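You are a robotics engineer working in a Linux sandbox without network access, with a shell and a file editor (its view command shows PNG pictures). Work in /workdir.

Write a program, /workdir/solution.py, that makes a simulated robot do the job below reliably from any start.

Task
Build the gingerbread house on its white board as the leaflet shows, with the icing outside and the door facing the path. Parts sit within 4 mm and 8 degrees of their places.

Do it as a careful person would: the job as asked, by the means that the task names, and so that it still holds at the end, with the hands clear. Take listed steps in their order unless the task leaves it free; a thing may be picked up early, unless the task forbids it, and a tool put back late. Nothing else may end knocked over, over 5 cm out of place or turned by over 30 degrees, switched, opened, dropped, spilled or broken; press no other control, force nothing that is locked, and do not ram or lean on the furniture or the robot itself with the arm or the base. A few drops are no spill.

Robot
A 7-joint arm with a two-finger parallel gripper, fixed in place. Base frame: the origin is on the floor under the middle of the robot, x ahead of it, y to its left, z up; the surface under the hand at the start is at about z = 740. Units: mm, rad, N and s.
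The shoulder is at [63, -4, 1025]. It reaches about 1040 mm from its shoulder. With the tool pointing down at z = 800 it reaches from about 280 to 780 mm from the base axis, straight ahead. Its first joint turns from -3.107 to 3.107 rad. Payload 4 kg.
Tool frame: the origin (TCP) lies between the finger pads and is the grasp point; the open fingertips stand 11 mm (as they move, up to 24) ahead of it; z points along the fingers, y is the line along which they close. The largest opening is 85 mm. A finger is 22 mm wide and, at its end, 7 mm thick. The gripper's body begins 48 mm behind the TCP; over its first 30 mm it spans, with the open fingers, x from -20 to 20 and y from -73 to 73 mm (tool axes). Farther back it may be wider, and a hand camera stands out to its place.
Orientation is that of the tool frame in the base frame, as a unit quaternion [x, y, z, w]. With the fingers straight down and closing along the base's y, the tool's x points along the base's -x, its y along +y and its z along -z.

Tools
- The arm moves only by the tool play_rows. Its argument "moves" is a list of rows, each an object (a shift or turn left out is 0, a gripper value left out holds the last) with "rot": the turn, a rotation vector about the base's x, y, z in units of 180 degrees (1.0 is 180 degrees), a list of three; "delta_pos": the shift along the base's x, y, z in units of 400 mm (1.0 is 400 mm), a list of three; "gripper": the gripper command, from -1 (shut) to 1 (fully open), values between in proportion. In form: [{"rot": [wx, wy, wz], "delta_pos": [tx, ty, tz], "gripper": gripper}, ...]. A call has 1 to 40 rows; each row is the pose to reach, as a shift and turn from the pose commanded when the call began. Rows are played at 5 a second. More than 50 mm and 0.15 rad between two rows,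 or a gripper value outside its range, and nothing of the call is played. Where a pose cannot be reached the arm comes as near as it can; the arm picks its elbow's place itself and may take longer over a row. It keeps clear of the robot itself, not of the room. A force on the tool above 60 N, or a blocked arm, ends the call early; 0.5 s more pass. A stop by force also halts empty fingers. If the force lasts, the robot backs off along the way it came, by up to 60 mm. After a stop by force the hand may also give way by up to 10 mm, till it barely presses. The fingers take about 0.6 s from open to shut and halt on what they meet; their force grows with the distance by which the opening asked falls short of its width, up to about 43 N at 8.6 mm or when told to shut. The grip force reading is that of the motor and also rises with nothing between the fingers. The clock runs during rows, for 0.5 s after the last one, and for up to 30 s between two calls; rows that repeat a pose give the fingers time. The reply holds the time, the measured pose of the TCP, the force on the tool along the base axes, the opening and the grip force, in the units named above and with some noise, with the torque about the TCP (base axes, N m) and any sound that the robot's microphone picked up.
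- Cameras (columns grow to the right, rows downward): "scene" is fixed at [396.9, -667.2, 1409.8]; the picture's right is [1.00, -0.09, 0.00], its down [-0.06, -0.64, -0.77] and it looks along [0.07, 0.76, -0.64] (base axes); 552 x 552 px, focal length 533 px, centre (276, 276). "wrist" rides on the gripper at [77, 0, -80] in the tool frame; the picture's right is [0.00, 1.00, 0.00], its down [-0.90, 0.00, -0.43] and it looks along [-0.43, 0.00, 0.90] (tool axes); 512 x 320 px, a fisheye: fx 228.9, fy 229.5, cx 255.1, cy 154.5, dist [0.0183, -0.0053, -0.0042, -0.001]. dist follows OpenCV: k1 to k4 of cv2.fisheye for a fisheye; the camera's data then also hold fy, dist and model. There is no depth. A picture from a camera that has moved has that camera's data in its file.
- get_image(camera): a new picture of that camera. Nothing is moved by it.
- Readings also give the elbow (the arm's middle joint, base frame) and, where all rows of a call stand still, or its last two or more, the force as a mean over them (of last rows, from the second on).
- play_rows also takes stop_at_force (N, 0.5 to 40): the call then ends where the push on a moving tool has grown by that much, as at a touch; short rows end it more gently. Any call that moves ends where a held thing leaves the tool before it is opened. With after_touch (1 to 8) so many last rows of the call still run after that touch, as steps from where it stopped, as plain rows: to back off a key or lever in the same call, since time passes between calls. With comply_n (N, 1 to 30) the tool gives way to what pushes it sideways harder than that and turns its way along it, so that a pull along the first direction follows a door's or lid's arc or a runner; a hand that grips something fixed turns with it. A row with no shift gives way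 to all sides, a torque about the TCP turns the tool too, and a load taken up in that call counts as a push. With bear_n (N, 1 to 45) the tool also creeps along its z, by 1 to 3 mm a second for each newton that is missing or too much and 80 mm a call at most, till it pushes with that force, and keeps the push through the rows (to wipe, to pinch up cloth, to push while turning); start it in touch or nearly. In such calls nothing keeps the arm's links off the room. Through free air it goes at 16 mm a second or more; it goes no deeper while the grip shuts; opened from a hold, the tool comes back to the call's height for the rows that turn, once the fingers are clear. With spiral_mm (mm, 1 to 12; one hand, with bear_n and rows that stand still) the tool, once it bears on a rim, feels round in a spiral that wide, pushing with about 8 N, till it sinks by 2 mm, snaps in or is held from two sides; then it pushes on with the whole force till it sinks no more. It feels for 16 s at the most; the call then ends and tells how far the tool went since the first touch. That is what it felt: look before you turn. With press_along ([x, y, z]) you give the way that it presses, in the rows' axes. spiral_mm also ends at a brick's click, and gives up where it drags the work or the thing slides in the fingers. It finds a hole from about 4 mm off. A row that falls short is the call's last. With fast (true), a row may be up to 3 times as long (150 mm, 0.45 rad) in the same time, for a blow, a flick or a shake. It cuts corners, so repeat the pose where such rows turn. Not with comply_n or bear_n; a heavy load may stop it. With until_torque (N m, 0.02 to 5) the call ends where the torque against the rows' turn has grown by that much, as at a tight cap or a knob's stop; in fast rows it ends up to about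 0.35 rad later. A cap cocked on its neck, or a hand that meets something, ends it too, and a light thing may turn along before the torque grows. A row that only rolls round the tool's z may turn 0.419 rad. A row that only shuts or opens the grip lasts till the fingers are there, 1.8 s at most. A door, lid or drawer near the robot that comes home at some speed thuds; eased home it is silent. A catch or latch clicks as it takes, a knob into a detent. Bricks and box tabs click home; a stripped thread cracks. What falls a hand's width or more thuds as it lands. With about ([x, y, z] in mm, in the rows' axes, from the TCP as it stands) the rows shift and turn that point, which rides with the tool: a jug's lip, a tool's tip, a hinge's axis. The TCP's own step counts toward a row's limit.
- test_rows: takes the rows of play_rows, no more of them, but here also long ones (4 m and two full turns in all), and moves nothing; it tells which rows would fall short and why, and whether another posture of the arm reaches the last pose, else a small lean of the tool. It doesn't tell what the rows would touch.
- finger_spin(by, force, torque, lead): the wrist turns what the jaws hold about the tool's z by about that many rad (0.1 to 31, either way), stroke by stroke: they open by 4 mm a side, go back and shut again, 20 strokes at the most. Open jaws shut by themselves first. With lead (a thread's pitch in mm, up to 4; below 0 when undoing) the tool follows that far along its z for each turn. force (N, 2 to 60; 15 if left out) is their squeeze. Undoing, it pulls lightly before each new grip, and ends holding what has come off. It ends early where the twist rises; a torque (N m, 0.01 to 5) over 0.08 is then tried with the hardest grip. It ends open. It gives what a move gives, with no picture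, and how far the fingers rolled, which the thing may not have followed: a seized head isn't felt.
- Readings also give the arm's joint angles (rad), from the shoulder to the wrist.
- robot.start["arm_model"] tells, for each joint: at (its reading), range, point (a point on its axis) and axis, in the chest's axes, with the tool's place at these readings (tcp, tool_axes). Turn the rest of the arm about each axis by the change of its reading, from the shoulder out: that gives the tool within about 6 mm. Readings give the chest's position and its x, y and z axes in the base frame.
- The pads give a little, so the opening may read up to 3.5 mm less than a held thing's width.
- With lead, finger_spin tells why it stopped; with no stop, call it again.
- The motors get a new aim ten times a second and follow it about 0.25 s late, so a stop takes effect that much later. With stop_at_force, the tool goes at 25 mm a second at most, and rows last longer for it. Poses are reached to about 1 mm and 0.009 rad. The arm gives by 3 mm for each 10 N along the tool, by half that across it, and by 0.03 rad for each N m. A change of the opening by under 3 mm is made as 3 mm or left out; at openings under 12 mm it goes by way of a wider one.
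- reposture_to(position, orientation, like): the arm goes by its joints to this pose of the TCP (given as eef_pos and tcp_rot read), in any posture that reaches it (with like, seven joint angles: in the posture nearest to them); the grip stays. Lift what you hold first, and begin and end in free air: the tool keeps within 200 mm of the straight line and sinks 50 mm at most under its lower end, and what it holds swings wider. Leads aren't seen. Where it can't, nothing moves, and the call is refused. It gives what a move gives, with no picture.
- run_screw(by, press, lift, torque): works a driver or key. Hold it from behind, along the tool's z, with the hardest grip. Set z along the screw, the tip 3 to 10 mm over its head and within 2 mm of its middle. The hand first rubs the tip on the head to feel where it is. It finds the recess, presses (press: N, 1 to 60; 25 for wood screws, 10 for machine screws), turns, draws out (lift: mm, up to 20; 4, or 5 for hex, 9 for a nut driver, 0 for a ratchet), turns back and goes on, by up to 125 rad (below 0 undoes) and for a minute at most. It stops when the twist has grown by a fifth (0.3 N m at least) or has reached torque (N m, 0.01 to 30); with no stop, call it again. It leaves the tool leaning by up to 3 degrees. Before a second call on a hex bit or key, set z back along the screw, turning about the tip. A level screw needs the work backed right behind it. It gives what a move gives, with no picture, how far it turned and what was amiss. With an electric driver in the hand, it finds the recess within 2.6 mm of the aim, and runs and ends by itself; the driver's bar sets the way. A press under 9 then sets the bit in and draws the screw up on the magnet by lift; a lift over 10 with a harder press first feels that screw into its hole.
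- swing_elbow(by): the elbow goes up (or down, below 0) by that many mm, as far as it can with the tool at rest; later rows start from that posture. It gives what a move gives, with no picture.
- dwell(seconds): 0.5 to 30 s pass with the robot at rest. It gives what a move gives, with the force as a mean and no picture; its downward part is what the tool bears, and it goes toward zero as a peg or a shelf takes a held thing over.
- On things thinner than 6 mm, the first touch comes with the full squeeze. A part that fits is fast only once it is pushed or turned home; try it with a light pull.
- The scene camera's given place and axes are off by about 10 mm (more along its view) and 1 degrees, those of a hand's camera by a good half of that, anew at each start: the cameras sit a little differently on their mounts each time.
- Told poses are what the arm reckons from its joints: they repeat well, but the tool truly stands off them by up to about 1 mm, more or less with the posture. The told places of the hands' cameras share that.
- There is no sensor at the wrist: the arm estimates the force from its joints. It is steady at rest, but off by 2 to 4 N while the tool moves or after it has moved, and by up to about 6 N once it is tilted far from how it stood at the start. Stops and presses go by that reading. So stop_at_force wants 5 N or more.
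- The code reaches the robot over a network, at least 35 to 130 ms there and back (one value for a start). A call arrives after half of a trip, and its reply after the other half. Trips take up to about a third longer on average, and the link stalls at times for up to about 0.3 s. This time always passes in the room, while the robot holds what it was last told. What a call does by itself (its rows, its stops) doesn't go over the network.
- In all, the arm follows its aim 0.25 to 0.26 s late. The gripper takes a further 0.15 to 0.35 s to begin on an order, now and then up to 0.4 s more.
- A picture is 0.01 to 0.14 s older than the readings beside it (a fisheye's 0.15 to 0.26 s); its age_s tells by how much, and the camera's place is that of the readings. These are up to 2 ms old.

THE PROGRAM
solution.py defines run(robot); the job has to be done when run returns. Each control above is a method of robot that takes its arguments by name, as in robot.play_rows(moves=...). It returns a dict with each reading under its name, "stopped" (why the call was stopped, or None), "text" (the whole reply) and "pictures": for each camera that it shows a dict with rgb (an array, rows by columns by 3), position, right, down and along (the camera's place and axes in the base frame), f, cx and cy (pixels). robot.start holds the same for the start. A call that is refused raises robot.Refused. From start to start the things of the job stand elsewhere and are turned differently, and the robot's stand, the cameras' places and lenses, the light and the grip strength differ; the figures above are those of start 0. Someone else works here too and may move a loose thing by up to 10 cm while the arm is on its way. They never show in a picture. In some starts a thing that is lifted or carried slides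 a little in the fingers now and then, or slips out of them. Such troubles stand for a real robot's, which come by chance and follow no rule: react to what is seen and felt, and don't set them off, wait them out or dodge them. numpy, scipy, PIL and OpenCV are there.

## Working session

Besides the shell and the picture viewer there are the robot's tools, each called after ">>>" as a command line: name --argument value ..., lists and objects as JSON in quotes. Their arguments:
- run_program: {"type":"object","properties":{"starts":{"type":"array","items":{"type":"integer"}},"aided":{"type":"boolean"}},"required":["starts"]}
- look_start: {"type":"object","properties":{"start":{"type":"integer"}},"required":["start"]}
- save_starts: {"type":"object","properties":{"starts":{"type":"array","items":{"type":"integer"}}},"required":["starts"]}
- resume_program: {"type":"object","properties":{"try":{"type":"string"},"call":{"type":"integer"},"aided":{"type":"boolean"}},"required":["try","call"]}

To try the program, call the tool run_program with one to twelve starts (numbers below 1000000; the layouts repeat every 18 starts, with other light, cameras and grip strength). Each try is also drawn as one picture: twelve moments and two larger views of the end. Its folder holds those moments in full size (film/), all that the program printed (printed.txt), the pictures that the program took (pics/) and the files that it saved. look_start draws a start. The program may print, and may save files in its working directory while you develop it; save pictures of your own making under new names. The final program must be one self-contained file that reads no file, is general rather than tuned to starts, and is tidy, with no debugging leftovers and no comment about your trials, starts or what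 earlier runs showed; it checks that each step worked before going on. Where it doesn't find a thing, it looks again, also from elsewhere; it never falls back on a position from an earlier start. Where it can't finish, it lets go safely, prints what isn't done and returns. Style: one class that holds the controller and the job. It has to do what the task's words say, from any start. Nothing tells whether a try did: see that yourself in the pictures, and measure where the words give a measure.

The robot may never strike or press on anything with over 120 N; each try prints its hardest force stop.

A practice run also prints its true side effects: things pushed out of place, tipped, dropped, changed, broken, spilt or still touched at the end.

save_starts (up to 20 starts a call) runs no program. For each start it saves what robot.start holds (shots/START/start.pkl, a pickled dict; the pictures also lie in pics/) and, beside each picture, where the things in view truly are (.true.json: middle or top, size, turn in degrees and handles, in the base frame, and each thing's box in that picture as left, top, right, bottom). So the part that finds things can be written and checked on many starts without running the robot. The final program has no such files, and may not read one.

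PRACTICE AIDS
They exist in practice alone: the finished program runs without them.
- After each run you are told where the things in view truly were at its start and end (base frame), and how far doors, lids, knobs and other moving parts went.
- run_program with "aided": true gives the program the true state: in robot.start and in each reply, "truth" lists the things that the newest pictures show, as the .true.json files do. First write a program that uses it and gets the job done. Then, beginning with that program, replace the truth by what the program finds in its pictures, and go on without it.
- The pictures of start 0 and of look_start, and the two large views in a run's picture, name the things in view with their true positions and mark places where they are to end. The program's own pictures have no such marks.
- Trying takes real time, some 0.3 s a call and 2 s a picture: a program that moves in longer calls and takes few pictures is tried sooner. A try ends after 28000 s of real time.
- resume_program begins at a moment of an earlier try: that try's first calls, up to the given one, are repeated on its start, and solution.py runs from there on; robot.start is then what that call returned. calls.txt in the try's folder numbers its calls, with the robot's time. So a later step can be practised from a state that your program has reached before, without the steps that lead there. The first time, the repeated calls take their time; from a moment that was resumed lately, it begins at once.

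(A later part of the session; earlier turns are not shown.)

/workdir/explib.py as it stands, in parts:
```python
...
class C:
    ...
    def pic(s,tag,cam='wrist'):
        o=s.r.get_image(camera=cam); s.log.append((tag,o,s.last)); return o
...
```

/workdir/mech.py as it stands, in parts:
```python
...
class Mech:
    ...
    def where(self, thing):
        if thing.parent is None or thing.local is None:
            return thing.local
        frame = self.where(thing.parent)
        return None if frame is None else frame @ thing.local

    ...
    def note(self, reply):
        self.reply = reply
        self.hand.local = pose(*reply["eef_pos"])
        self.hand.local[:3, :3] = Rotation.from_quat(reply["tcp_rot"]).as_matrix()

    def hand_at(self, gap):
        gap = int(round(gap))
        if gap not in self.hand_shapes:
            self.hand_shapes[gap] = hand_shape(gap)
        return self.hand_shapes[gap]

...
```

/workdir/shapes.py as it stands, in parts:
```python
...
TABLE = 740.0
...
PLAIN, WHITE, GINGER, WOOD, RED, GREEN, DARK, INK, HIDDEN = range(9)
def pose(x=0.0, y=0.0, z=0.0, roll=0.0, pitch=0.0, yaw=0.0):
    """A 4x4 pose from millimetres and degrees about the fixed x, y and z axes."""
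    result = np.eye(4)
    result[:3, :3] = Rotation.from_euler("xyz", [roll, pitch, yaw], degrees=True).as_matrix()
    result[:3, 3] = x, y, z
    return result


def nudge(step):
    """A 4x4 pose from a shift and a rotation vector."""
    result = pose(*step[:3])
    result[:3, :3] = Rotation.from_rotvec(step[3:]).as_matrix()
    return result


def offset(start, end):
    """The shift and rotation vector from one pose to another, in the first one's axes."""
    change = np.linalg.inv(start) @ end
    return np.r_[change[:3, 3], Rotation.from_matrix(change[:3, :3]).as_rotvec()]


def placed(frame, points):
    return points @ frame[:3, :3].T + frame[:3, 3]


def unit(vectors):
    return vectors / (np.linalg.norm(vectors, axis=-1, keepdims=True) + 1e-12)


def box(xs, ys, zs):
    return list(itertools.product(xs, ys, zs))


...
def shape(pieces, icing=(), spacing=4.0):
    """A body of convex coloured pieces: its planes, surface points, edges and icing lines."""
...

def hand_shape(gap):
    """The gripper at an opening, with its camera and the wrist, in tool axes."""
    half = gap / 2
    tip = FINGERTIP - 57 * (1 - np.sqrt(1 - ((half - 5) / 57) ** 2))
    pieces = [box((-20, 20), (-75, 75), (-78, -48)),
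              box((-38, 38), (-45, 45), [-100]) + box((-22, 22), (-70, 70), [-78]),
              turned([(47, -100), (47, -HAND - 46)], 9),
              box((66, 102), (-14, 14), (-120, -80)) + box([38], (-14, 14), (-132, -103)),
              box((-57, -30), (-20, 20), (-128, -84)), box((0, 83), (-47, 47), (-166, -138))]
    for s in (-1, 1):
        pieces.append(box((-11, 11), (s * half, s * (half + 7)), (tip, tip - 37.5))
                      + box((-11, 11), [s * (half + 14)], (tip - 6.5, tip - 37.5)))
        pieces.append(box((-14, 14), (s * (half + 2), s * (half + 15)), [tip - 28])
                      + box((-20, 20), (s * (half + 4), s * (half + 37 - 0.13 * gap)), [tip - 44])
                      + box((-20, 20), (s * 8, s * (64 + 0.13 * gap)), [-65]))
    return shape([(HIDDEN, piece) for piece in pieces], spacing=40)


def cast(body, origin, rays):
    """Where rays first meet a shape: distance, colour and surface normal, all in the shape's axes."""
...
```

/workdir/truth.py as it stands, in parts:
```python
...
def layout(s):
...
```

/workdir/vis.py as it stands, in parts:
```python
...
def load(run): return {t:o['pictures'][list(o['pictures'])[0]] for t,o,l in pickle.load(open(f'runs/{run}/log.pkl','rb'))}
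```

View /workdir/v/a.png

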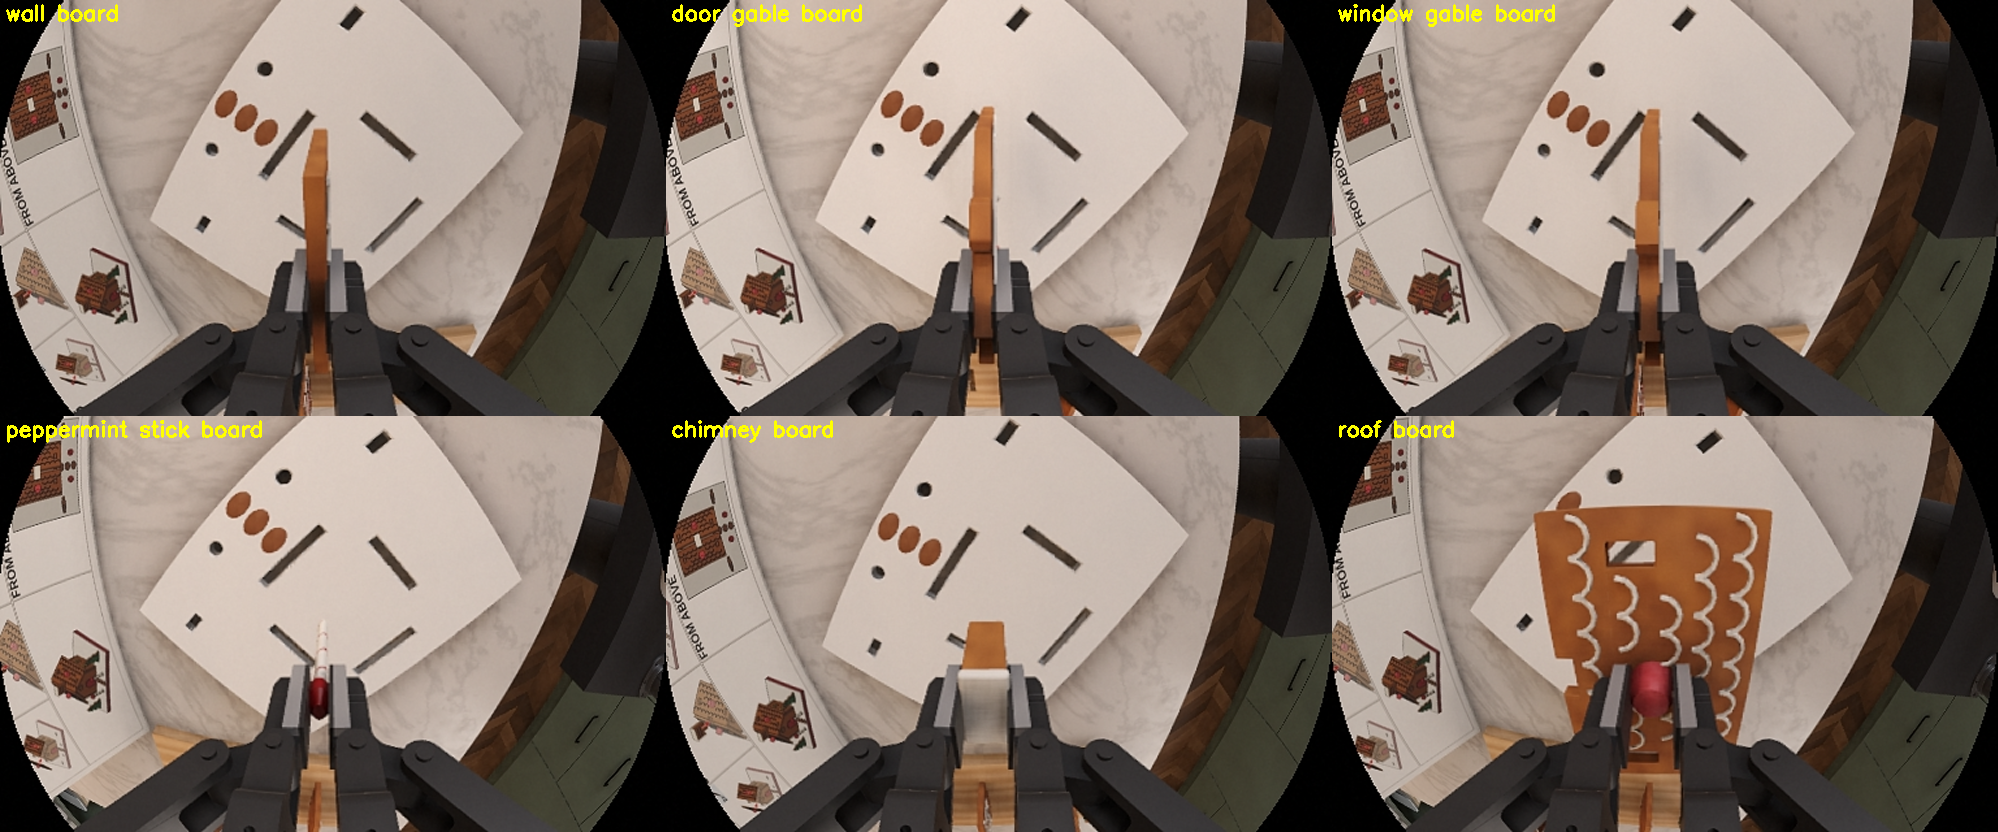

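```bash
cd /workdir; cat > percep.py <<'E'
from mech import *

TINTS = np.array([[0.92, 0.92, 0.92], [1.0, 1.0, 1.0], [0.7, 0.42, 0.22], [0.9, 0.75, 0.55], [0.7, 0.2, 0.25],
                  [0.2, 0.4, 0.2], [0.3, 0.3, 0.3], [0.5, 0.35, 0.3], [0.2, 0.2, 0.2]])


def project(picture, points):
    """Pixels of points in the base frame; far outside the picture for those that the lens doesn't see."""
    local = placed(np.linalg.inv(picture.told @ picture.eye.local), points)
    side = np.hypot(local[..., 0], local[..., 1]) + 1e-9
    angle = np.arctan2(side, local[..., 2])
    if picture.dist is None:
        radius = np.tan(np.minimum(angle, 1.4))
    else:
        radius = angle * np.polyval(picture.dist, angle ** 2) + 9 * (angle > 1.3)
    return local[..., :2] * (radius / side)[..., None] * picture.focal + picture.centre


def sight(picture, pixels):
    """The camera's place and the rays through some pixels, in the base frame."""
    flat = (pixels - picture.centre) / picture.focal
    radius = np.linalg.norm(flat, axis=1)
    angle = np.arctan(radius)
    for _ in range(0 if picture.dist is None else 4):
        angle = radius / np.polyval(picture.dist, angle ** 2)
    frame = picture.told @ picture.eye.local
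    return frame[:3, 3], np.c_[unit(flat) * np.sin(angle)[:, None], np.cos(angle)] @ frame[:3, :3].T


def in_view(picture, pixels, border=3):
    inside = ((pixels > border) & (pixels < np.array(picture.rgb.shape[1::-1]) - 1 - border)).all(-1)
    return inside & (picture.dist is None or np.linalg.norm(pixels - picture.centre, axis=-1) < 243)


def sampled(image, pixels):
    """An image's values at a table of pixels."""
    return cv2.remap(image, pixels.astype(np.float32), None, cv2.INTER_CUBIC, borderMode=cv2.BORDER_REPLICATE)


class Percep(Mech):
    def __init__(self, robot):
        super().__init__(robot)
        self.eyes = {name: SimpleNamespace(name=name, local=np.eye(4), white=None) for name in ("scene", "wrist")}
        self.mount = None

    def develop(self, name, data):
        told = pose(*data["position"])
        told[:3, :3] = Rotation.from_matrix(np.array([data["right"], data["down"], data["along"]]).T).as_matrix()
        if name == "wrist":
            if self.mount is None:
                self.mount = np.linalg.inv(self.hand.local) @ told
            self.hand.local = told @ np.linalg.inv(self.mount)
        picture = SimpleNamespace(
            eye=self.eyes[name], told=told, tool=self.hand.local, gap=self.reply["finger_gap"],
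            rgb=np.asarray(data["rgb"], np.float32), centre=np.array([data["cx"], data["cy"]]),
            focal=np.array([data["f"], data.get("fy", data["f"])]),
            dist=np.r_[np.array(data["dist"])[::-1], 1] if "dist" in data else None)
        if picture.eye.white is None:
            pixels = project(picture, np.array(box(np.arange(380, 760, 8), np.arange(-300, 440, 8), [TABLE])))
            colours = sampled(picture.rgb, pixels[in_view(picture, pixels)][None])[0]
            picture.eye.white = np.median(colours[colours[:, 2] >= np.median(colours[:, 2])], axis=0)
        picture.rgb = picture.rgb / picture.eye.white
        return picture

    def frame_in(self, picture, thing):
        if thing is self.hand:
            return picture.tool
        if thing.parent is None or thing.local is None:
            return thing.local
        frame = self.frame_in(picture, thing.parent)
        return None if frame is None else frame @ thing.local

    def expect(self, picture, pixels, things=None):
        """What some pixels should show: distance, colour, surface normal and the thing's number."""
        origin, rays = sight(picture, pixels)
        distance = (TABLE - origin[2]) / np.minimum(rays[:, 2], -1e-3)
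        colour, owner = np.full(len(rays), PLAIN), np.full(len(rays), -1)
        normal = np.tile([0.0, 0.0, 1.0], (len(rays), 1))
        bodies = [(number, thing.shape, self.frame_in(picture, thing)) for number, thing in enumerate(self.things)
                  if things is None or any(thing is other for other in things)]
        for number, body, frame in bodies + [(-2, self.hand_at(picture.gap, picture.eye.name == "wrist"), picture.tool)]:
            if frame is not None:
                hit = cast(body, (origin - frame[:3, 3]) @ frame[:3, :3], rays @ frame[:3, :3])
                nearer = hit[0] < distance
                distance[nearer], colour[nearer], owner[nearer] = hit[0][nearer], hit[1][nearer], number
                normal[nearer] = hit[2][nearer] @ frame[:3, :3].T
        return SimpleNamespace(distance=distance, colour=colour, normal=normal, owner=owner,
                               points=origin + rays * distance[:, None])

    def family(self, thing):
        return [thing] + [kin for other in self.things if other.parent is thing for kin in self.family(other)]

    def marks(self, picture, things, reach):
        """The things' visible edges and icing lines, each with the picture's answer along its normal."""
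        dots, owners, icing = [], [], []
        for thing in things:
            frame, own = self.frame_in(picture, thing), np.vstack([thing.shape.edges, thing.shape.icing])
            dots.append(np.c_[own[:, :3], placed(frame, own[:, :3]), own[:, 3:] @ frame[:3, :3].T])
            owners += [next(n for n, other in enumerate(self.things) if other is thing)] * len(own)
            icing += [False] * len(thing.shape.edges) + [True] * len(thing.shape.icing)
        dots, owners, icing = np.vstack(dots), np.array(owners), np.array(icing)
        pixels = project(picture, dots[:, 3:6])
        along = project(picture, dots[:, 3:6] + dots[:, 6:] * 0.1) - pixels
        keep = np.flatnonzero(in_view(picture, pixels, 5))
        dots, owners, icing, pixels, along = (a[keep] for a in (dots, owners, icing, pixels, along))
        across = unit(along)[:, ::-1] * [1, -1]
        distance = np.linalg.norm(dots[:, 3:6] - (picture.told @ picture.eye.local)[:3, 3], axis=1)
        grain = distance / picture.focal[0]
        seen = self.expect(picture, np.vstack([pixels + across * s for s in (-1.3, -0.02, 0.02, 1.3)]))
        depth, colour, normal = (a.reshape(4, len(dots), *a.shape[1:]) for a in (seen.distance, seen.colour, seen.normal))
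        alike = lambda i, j: (colour[i] == colour[j]) & ((normal[i] * normal[j]).sum(1) > 0.9)
        visible = (np.abs(depth[1:3] - distance).min(0) < np.where(icing, 3, 1)) & (colour != HIDDEN).all(0)
        visible &= np.linalg.norm(along, axis=1) * grain > 0.025
        border = (colour[1] != colour[2]) & (colour[0] == colour[1]) & (colour[2] == colour[3])
        crease = (colour == colour[0]).all(0) & ~alike(1, 2) & alike(0, 1) & alike(2, 3)
        facing = np.abs((normal[1] * unit(dots[:, 3:6] - picture.told[:3, 3])).sum(1)) > 0.3
        keep = np.flatnonzero(visible & np.where(icing, facing, border | crease))
        if not len(keep):
            return None
        dots, owners, icing, pixels, across, grain, crease = (
            a[keep] for a in (dots, owners, icing, pixels, across, grain, crease))
        steps = np.arange(-reach - 3, reach + 3.01, 0.5)
        line = pixels[:, None] + across[:, None] * steps[:, None]
        profile = sum(sampled(picture.rgb, line + across[:, None, ::-1] * [s, -s]) for s in (-0.8, 0, 0.8)) / 3
        slope = gaussian_filter1d(profile, 1.4, axis=1, order=1) * 2
        contrast = unit(TINTS[colour[2, keep]] - TINTS[colour[1, keep]])
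        answer = np.where(crease[:, None], np.linalg.norm(slope, axis=2), (slope * contrast[:, None]).sum(2))
        blue = gaussian_filter1d(profile[..., 2], 1.4, axis=1)
        for k in np.flatnonzero(icing):
            half = int(np.clip(2.4 / grain[k], 2, 6))
            rise = gaussian_filter1d(blue[k], half / 2, order=1) * 2
            answer[k] = np.sqrt(np.maximum(np.roll(rise, half), 0) * np.maximum(-np.roll(rise, -half), 0))
        answer = np.maximum(answer, 0) * in_view(picture, line, 1)
        return SimpleNamespace(picture=picture, local=dots[:, :3], owners=owners, pixels=pixels, across=across,
                               answer=answer[:, 4:-4], steps=steps[4:-4], icing=icing, crease=crease & ~icing)
E
python - <<'E'
import re
s=open('/workdir/shapes.py').read()
s=s.replace('def hand_shape(gap):','def hand_shape(gap, fingers_only=False):')
s=s.replace('''    return shape([(HIDDEN, piece) for piece in pieces], spacing=40)''','''    return shape([(HIDDEN, piece) for piece in (pieces[:1] + pieces[6:] if fingers_only else pieces)], spacing=40)''')
open('/workdir/shapes.py','w').write(s)
s=open('/workdir/mech.py').read()
s=s.replace('''    def hand_at(self, gap):
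        gap = int(round(gap))
        if gap not in self.hand_shapes:
            self.hand_shapes[gap] = hand_shape(gap)
        return self.hand_shapes[gap]''','''    def hand_at(self, gap, fingers_only=False):
        key = int(round(gap)), fingers_only
        if key not in self.hand_shapes:
            self.hand_shapes[key] = hand_shape(*key)
        return self.hand_shapes[key]''')
open('/workdir/mech.py','w').write(s)
E
cat >> percep.py <<'E'

    def fit(self, pictures, free, reaches=(6, 3, 2)):
        """Moves things and cameras till their edges meet those in the pictures.

        Each entry of free is a thing or camera with the spreads of its six freedoms, in mm and degrees.
        Returns, for each, how many marks it has in view and what share of them was met.
        """
        spreads = np.concatenate([np.r_[spread[:3], np.radians(spread[3:])] for _, spread in free]) + 1e-6
        origins = [item.local for item, _ in free]
        movers = [self.family(item) if item.name not in self.eyes else None for item, _ in free]
        things = [thing for thing in self.things if self.where(thing) is not None
                  and any(group is None or any(thing is kin for kin in group) for group in movers)]
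        for reach in reaches:
            found = [m for m in (self.marks(picture, things, reach) for picture in pictures) if m is not None]
            if not found:
                return [(0, 0.0)] * len(free)
            slopes, masks = [], []
            for m in found:
                frames = {n: self.frame_in(m.picture, self.things[n]) for n in set(m.owners)}
                frames = np.array([frames[n] for n in m.owners])
                points = np.einsum("nij,nj->ni", frames[:, :3, :3], m.local) + frames[:, :3, 3]
                pull = np.stack([((project(m.picture, points + 0.01 * axis) - m.pixels) * m.across).sum(1) / 0.01
                                 for axis in np.eye(3)], 1)
                columns, mask = [], []
                for (item, _), group in zip(free, movers):
                    if group is None:
                        frame, sign = m.picture.told @ item.local, np.full(len(points), -1.0 * (m.picture.eye is item))
                    else:
                        moved = [n for n, thing in enumerate(self.things) if any(thing is kin for kin in group)]
                        frame, sign = self.frame_in(m.picture, item), 1.0 * np.isin(m.owners, moved)
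                    turn = np.cross(points - frame[:3, 3], pull)
                    columns.append(np.c_[pull @ frame[:3, :3], turn @ frame[:3, :3]] * sign[:, None])
                    mask.append(sign != 0)
                slopes.append(np.hstack(columns))
                masks.append(np.array(mask))
            slopes, masks = np.vstack(slopes) * spreads, np.hstack(masks)
            answer, steps = np.vstack([m.answer for m in found]), found[0].steps
            trust = np.concatenate([np.where(m.crease, 0.3, 1.0) for m in found])
            before, top, after = answer[:, :-2], answer[:, 1:-1], answer[:, 2:]
            peak = (top > before) & (top >= after) & (top > 0.015)
            spot = steps[1:-1] + 0.25 * (before - after) / np.where(peak, before - 2 * top + after, -1)
            merit = peak * top ** 2 / (top ** 2 + 0.04 ** 2) * top / (answer.max(1, keepdims=True) + 1e-9)
            drift = np.concatenate([offset(origin, item.local) for origin, (item, _) in zip(origins, free)]) / spreads
            change = np.zeros(len(spreads))
            for width in np.geomspace(reach * 0.7, max(0.45, reach / 6), 10):
                miss = spot - (slopes @ change)[:, None]
                share = merit * np.exp(-0.5 * (miss / width) ** 2)
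                share /= share.sum(1, keepdims=True) + 0.15
                weight = share.sum(1) * trust / max(width, 0.6) ** 2
                aim = (share * spot).sum(1) / (share.sum(1) + 1e-9)
                change = np.linalg.solve(slopes.T @ (slopes * weight[:, None]) + np.eye(len(spreads)),
                                         slopes.T @ (weight * aim) - drift)
            for k, (item, _) in enumerate(free):
                item.local = item.local @ nudge((change * spreads)[6 * k:6 * k + 6])
        met = (merit * (np.abs(spot - (slopes @ change)[:, None]) < 0.9)).max(1) > 0.2
        self.debug = found, met, (aim - slopes @ change)
        return [(int(mask.sum()), (met * trust)[mask].sum() / (trust[mask].sum() + 1e-9)) for mask in masks]
E
cat > dbg.py <<'E'
from percep import *
from truth import *
np.set_printoptions(suppress=True,precision=2,linewidth=200)
def draw(m,pic,things=None,s=3,crop=None):
    im=np.clip(pic.rgb[...,::-1]*200,0,255).astype(np.uint8); im=cv2.resize(im,None,fx=s,fy=s,interpolation=cv2.INTER_CUBIC)
    things=things or [t for t in m.things if m.where(t) is not None]
    k=m.marks(pic,things,2)
    if k is not None:
        met=k.answer[:,np.abs(k.steps)<.8].max(1)>=np.maximum(k.answer.max(1)*.9,.02)
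        for p,ic,cr,ok in zip(k.pixels,k.icing,k.crease,met):
            cv2.circle(im,tuple((((p+.5)*s-.5)*16).astype(int)),int(16*1.1),(255,0,0) if not ok else (0,255,255) if cr else (0,200,0),-1,cv2.LINE_AA,4)
    if crop: im=im[crop[1]*s:crop[3]*s,crop[0]*s:crop[2]*s]
    return im
def sheet(ims,nc,name='v/a.png'):
    H=max(i.shape[0] for i in ims);W=max(i.shape[1] for i in ims)
    ims=[np.pad(i,((0,H-i.shape[0]),(0,W-i.shape[1]),(0,0))) for i in ims]
    while len(ims)%nc: ims.append(ims[0]*0)
    cv2.imwrite(name,np.vstack([np.hstack(ims[i:i+nc]) for i in range(0,len(ims),nc)]))
def say(T): return np.r_[T[:3,3],Rotation.from_matrix(T[:3,:3]).as_euler('xyz',degrees=True)]
class R: pass
def world(s,cls=Percep,truth=True):
    r=R(); r.start=pickle.load(open(f'/workdir/shots/{s}/start.pkl','rb')); m=cls(r); T=layout(s)
    if truth:
        for t in m.things:
            if t.parent is None and t.name in T: t.local=T[t.name].pop(0)
    m.p0={k:m.develop(k,v) for k,v in r.start['pictures'].items()}
    return m
E
cat > t3.py <<'E'
from dbg import *
import time
m=world(0)
L=pickle.load(open('runs/006_start0/log.pkl','rb'))
P={}
for t,o,l in L:
    m.note(l); k=list(o['pictures'])[0]; P[t]=m.develop(k,o['pictures'][k])
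t0=time.time()
keep=m.things; m.things=[m.board]
print(m.fit([P[f'B{i}'] for i in range(4)],[(m.eyes['wrist'],[6,6,6,.7,.7,.7]),(m.board,[5,5,1,.1,.1,3])],(14,8,4,2,2)),time.time()-t0)
m.things=keep
print(say(m.eyes['wrist'].local),say(m.board.local))
for t in ('wall hover','door gable hover','window gable hover','wall down'):
    print(m.fit([P[t]],[(m.rack,[5,5,1,.1,.1,3])]),say(m.rack.local))
print(m.fit([m.p0['wrist']],[(m.rack,[5,5,1,.1,.1,3])]),say(m.rack.local))
m.fit([P['wall hover']],[(m.rack,[5,5,1,.1,.1,3])])
sheet([draw(m,P[t],s=2) for t in ('B0','B2','wall hover','door gable hover')],2)
E
python t3.py
```

```text
[(1031, np.float64(0.9922405431610163)), (1031, np.float64(0.9922405431610163))] 0.5089633464813232
[ 4.66 -2.42  3.83 -0.08  0.3   0.05] [531.65 155.   759.25   0.1    0.01  55.46]
[(765, np.float64(0.7111111111099983))] [481.93 439.29 754.27   0.08  -0.02 -85.93]
[(743, np.float64(0.6629001883227822))] [482.17 438.71 754.75   0.1   -0.07 -85.97]
[(650, np.float64(0.6115750631178645))] [482.15 438.33 754.81   0.18   0.01 -85.96]
[(484, np.float64(0.6465386558851779))] [481.89 439.55 754.74   0.03  -0.04 -85.94]
[(722, np.float64(0.8131541946558143))] [481.16 438.65 754.35  -0.06  -0.02 -85.98]
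```

View /workdir/v/a.png

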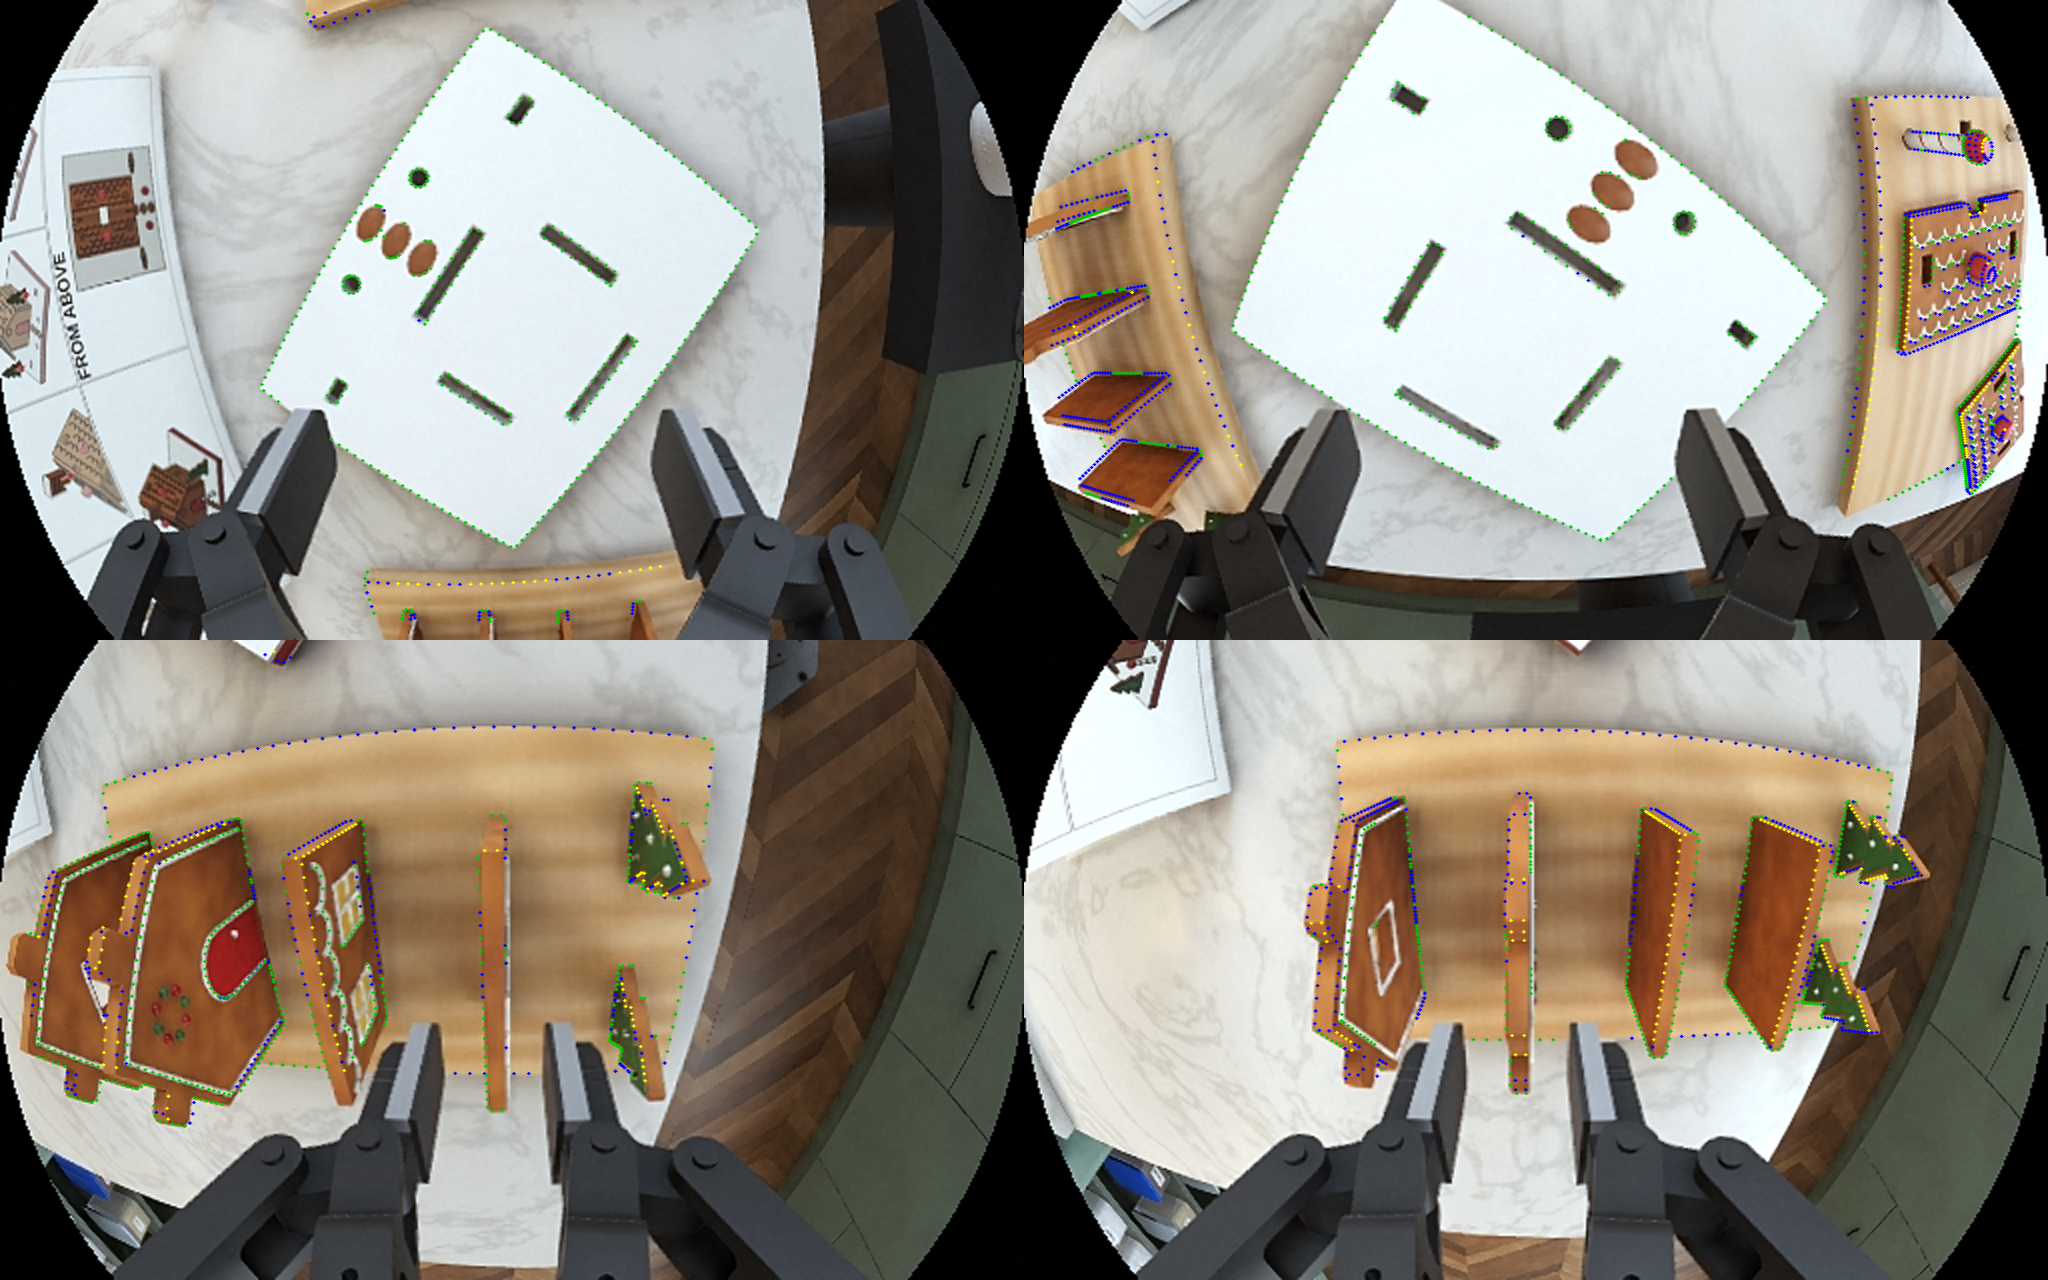

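```bash
cd /workdir; cat > t4.py <<'E'
from dbg import *
import time
ST={};ims=[];EY={}
for s in range(18):
    m=world(s)
    for k,sp in (('scene',[10,10,15,1,1,1]),('wrist',[6,6,6,.7,.7,.7])):
        p=m.p0[k]
        r=m.fit([p],[(m.eyes[k],sp)],(18,12,8,4,2,2))
        EY[s,k]=m.eyes[k].local
        print(s,k,r[0][0],round(r[0][1],2),say(m.eyes[k].local),m.eyes[k].white)
        if r[0][1]<.55: continue
        H,W=p.rgb.shape[:2]
        g=np.stack(np.meshgrid(np.arange(0,W,2),np.arange(0,H,2)),-1)
        e=m.expect(p,g.reshape(-1,2).astype(float))
        col=e.colour.reshape(g.shape[:2]).astype(np.uint8); own=e.owner.reshape(g.shape[:2])
        pts=e.points.reshape(*g.shape[:2],3)
        ok=in_view(p,g)&(pts[...,0]>350)&(pts[...,0]<760)&(np.abs(pts[...,1])<450)
        rgb=p.rgb[::2,::2]
        for c in range(9):
            mk=(col==c)&ok
            if c!=RED and c!=GREEN and c!=DARK: mk=cv2.erode(mk.astype(np.uint8),np.ones((3,3)))>0
            ST.setdefault((k,c),[]).append(rgb[mk][np.random.permutation(mk.sum())[:400]])
pickle.dump((ST,EY),open('cols.pkl','wb'))
E
python t4.py; cat > t5.py <<'E'
from dbg import *
ST,EY=pickle.load(open('cols.pkl','rb'))
cols={0:(128,128,128),1:(255,255,255),2:(0,90,200),3:(90,220,255),4:(60,0,255),5:(0,200,0),6:(255,100,0),7:(255,0,255),8:(255,255,0)}
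ims=[]
for k in ('scene','wrist'):
  for ax in (0,1):
    im=np.zeros((700,800,3),np.uint8)
    for c in (8,6,3,2,4,5,0,1,7):
        v=np.vstack(ST[k,c])+.02
        if not len(v): continue
        a=np.log(v[:,0]/v[:,1]);b=np.log(v[:,1]/v[:,2]);l=np.log(v[:,1])
        if ax==0: print(k,c,len(v),np.median(v,0),*[np.percentile(x,[5,25,50,75,95]) for x in (a,b,l)])
        x=(a+.6)*320;y=(1.4-b)*350 if ax==0 else (.4-l)*230
        for i,j in zip(x.astype(int),y.astype(int)):
            if 0<=i<800 and 0<=j<700: im[j,i]=cols[c]
    for t in np.arange(-.5,1.9,.25): cv2.putText(im,f'{t:.2f}',(int((t+.6)*320)-12,695),0,.4,(255,255,255))
    for t in np.arange(-2.5,1.4,.25): cv2.putText(im,f'{t:.2f}',(0,int((1.4-t)*350 if ax==0 else (.4-t)*230)+4),0,.4,(255,255,255))
    ims.append(im)
sheet(ims,2)
E
python t5.py
```

```text
0 scene 2094 0.86 [ 8.47 -2.49  7.36  0.    0.06  1.1 ] [186.51 178.97 174.39]
0 wrist 1633 0.82 [ 5.35 -2.69  3.2  -0.27  0.16  0.38] [182.3  161.67 149.85]
1 scene 2343 0.89 [ 6.29 -3.81 11.68  0.52 -0.59  1.1 ] [204.25 195.8  186.95]
1 wrist 2114 0.83 [ 3.68 -0.42  7.15 -0.12  1.26 -1.01] [217.04 204.51 194.49]
2 scene 2357 0.87 [ 5.57 -2.97 17.61  0.11 -0.15 -0.9 ] [183.36 170.14 161.09]
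2 wrist 1763 0.77 [ 0.98  0.79  4.61  0.68  0.49 -0.01] [205.39 192.62 179.98]
3 scene 2139 0.89 [ 5.77 -3.1   1.69 -0.49  0.55  0.64] [183.14 174.27 167.18]
3 wrist 2142 0.81 [ 2.89 -1.2  -3.74  0.16 -0.27  0.44] [178.02 171.11 166.08]
4 scene 2235 0.86 [13.95  4.73  4.91  0.69 -1.15  0.31] [174.52 167.33 150.93]
4 wrist 1880 0.81 [4.94 4.22 2.23 0.6  0.29 0.85] [193.99 178.39 164.66]
5 scene 2164 0.86 [  8.82   0.01 -21.15  -1.03   0.71  -0.48] [179.76 165.53 154.83]
5 wrist 1672 0.87 [ -3.23   5.87 -11.37   0.5    0.49  -0.47] [206.74 193.01 184.8 ]
6 scene 2561 0.87 [  3.45 -10.53 -23.11  -1.16   0.79  -0.34] [203.8  189.52 180.94]
6 wrist 2143 0.79 [-4.2   6.7  -1.5  -0.23  0.03 -0.32] [175.74 174.05 173.27]
7 scene 2007 0.85 [ 3.94 -6.52 -7.72  0.11 -1.31 -0.25] [206.23 201.33 198.73]
7 wrist 1955 0.81 [-4.47  1.24 -0.96 -0.69  0.16 -0.25] [182.08 175.96 173.96]
8 scene 2313 0.85 [-10.59   3.29  -1.32  -0.21   0.37   1.17] [205.72 180.59 167.89]
8 wrist 1735 0.84 [-1.56 -4.4  -5.35 -0.37  0.03 -0.46] [181.55 170.46 164.77]
9 scene 2232 0.85 [ -1.46  11.94 -13.62   0.74   0.4   -0.42] [212.19 199.99 190.3 ]
9 wrist 2006 0.79 [-3.44  2.65 -5.22  0.16  0.24  0.52] [205.56 195.79 186.36]
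10 scene 2462 0.83 [ 13.33  -5.84 -17.56  -0.12   1.05  -0.26] [180.45 164.68 155.89]
10 wrist 2156 0.81 [ 4.1  -2.31 14.52  0.23  0.3   0.22] [178.7  175.03 172.07]
11 scene 2145 0.83 [ -0.47   0.02 -11.88   0.35  -0.43  -0.03] [205.86 198.85 194.52]
11 wrist 1998 0.8 [ 4.84  0.9   7.57 -0.54 -0.15 -0.26] [210.53 197.58 187.71]
12 scene 2187 0.86 [  4.78  -3.08 -11.99  -0.54  -1.27  -0.97] [207.02 202.14 203.  ]
12 wrist 1861 0.85 [ 7.76  0.84  6.24 -0.25 -0.66 -0.23] [191.95 186.42 181.44]
13 scene 2392 0.91 [ 1.58 -1.32 16.4  -0.27  0.56 -0.5 ] [199.   191.18 190.37]
13 wrist 2033 0.8 [-1.48 -1.11  2.35 -0.03 -0.27  0.38] [199.23 193.45 189.43]
14 scene 2355 0.85 [-4.3   1.53 -3.66 -0.23  0.98  0.67] [218.   204.79 186.9 ]
14 wrist 2266 0.84 [-1.88 -0.22 -0.87 -0.28 -0.16  0.09] [226.04 209.92 199.89]
15 scene 2027 0.85 [ 2.97  0.25  6.55 -0.33  0.46  0.95] [201.48 176.39 162.98]
15 wrist 1860 0.78 [-0.64  0.34  1.21  0.01  0.35 -0.76] [187.45 183.46 190.02]
16 scene 1951 0.84 [-1.11  5.75  9.92  0.74  0.02  0.29] [175.83 169.86 167.78]
16 wrist 1652 0.83 [ 3.26  2.63 -3.15 -0.94  0.18 -0.5 ] [226.64 213.32 202.66]
17 scene 2159 0.74 [ 1.85  1.83 -3.7  -0.27  0.81 -0.28] [181.35 167.87 166.12]
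17 wrist 2038 0.74 [-1.62  3.5  -0.4   1.1   0.12 -0.4 ] [230.48 201.87 190.01]
scene 8 6802 [0.5  0.46 0.44] [-0.09 -0.05 -0.01  0.04  0.27] [-0.1  -0.05 -0.01  0.04  0.26] [-2.08 -1.56 -0.79 -0.17  0.1 ]
scene 6 2729 [0.48 0.44 0.42] [-0.05 -0.01  0.03  0.11  0.83] [-0.04 -0.    0.03  0.12  1.28] [-2.06 -1.15 -0.82 -0.51 -0.02]
scene 3 7200 [0.95 0.78 0.58] [0.12 0.15 0.19 0.23 0.29] [0.2  0.26 0.31 0.35 0.42] [-0.73 -0.41 -0.24 -0.13 -0.04]
scene 2 7200 [0.79 0.54 0.34] [0.07 0.27 0.41 0.51 0.6 ] [0.04 0.21 0.45 0.55 0.65] [-1.24 -0.94 -0.62 -0.47  0.12]
scene 4 5183 [0.63 0.27 0.27] [0.12 0.4  0.81 1.12 1.43] [-0.12 -0.04  0.01  0.07  0.22] [-2.04 -1.69 -1.3  -0.75 -0.2 ]
scene 5 1017 [0.39 0.43 0.25] [-0.55 -0.3  -0.08  0.1   0.28] [0.16 0.43 0.54 0.63 0.85] [-1.23 -0.98 -0.84 -0.69 -0.25]
scene 0 7200 [0.96 0.96 0.96] [-0.04 -0.01  0.    0.02  0.2 ] [-0.03 -0.01  0.    0.03  0.16] [-1.16 -0.15 -0.04  0.02  0.08]
scene 1 7200 [1.12 1.16 1.18] [-0.08 -0.03 -0.02 -0.02  0.  ] [-0.03 -0.02 -0.02 -0.01  0.01] [0.05 0.12 0.15 0.16 0.18]
scene 7 74 [0.49 0.31 0.25] [0.1  0.38 0.43 0.48 0.64] [0.03 0.18 0.22 0.28 0.35] [-1.5  -1.32 -1.17 -1.01 -0.39]
wrist 8 6800 [0.26 0.25 0.25] [-0.07 -0.03 -0.    0.03  0.18] [-0.09 -0.04 -0.01  0.03  0.15] [-2.17 -1.69 -1.39 -0.39  0.07]
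wrist 6 2662 [0.57 0.52 0.51] [-0.04 -0.01  0.01  0.09  0.58] [-0.04 -0.01  0.02  0.1   0.74] [-1.57 -1.   -0.65 -0.34 -0.08]
wrist 3 7200 [0.97 0.82 0.61] [0.1  0.14 0.17 0.2  0.26] [0.18 0.25 0.29 0.33 0.39] [-0.56 -0.3  -0.19 -0.12 -0.03]
wrist 2 7200 [0.85 0.6  0.41] [0.13 0.22 0.35 0.44 0.57] [0.1  0.19 0.35 0.52 0.66] [-1.12 -0.7  -0.52 -0.32 -0.08]
wrist 4 2831 [0.74 0.44 0.44] [0.12 0.28 0.55 0.88 1.33] [-0.08 -0.03 -0.    0.06  0.2 ] [-1.82 -1.19 -0.82 -0.59 -0.3 ]
wrist 5 655 [0.51 0.53 0.32] [-0.42 -0.22 -0.03  0.11  0.25] [0.24 0.38 0.49 0.56 0.64] [-0.88 -0.75 -0.64 -0.53 -0.33]
wrist 0 7200 [0.96 0.96 0.96] [-0.03 -0.01  0.    0.02  0.26] [-0.02 -0.01  0.01  0.03  0.24] [-1.04 -0.16 -0.04  0.02  0.07]
wrist 1 7108 [1.12 1.14 1.16] [-0.05 -0.03 -0.02 -0.02 -0.01] [-0.03 -0.02 -0.01 -0.01 -0.  ] [0.09 0.12 0.13 0.15 0.17]
wrist 7 118 [0.48 0.31 0.24] [0.11 0.37 0.42 0.45 0.61] [0.05 0.15 0.22 0.27 0.33] [-1.4  -1.28 -1.18 -1.08 -0.58]
```

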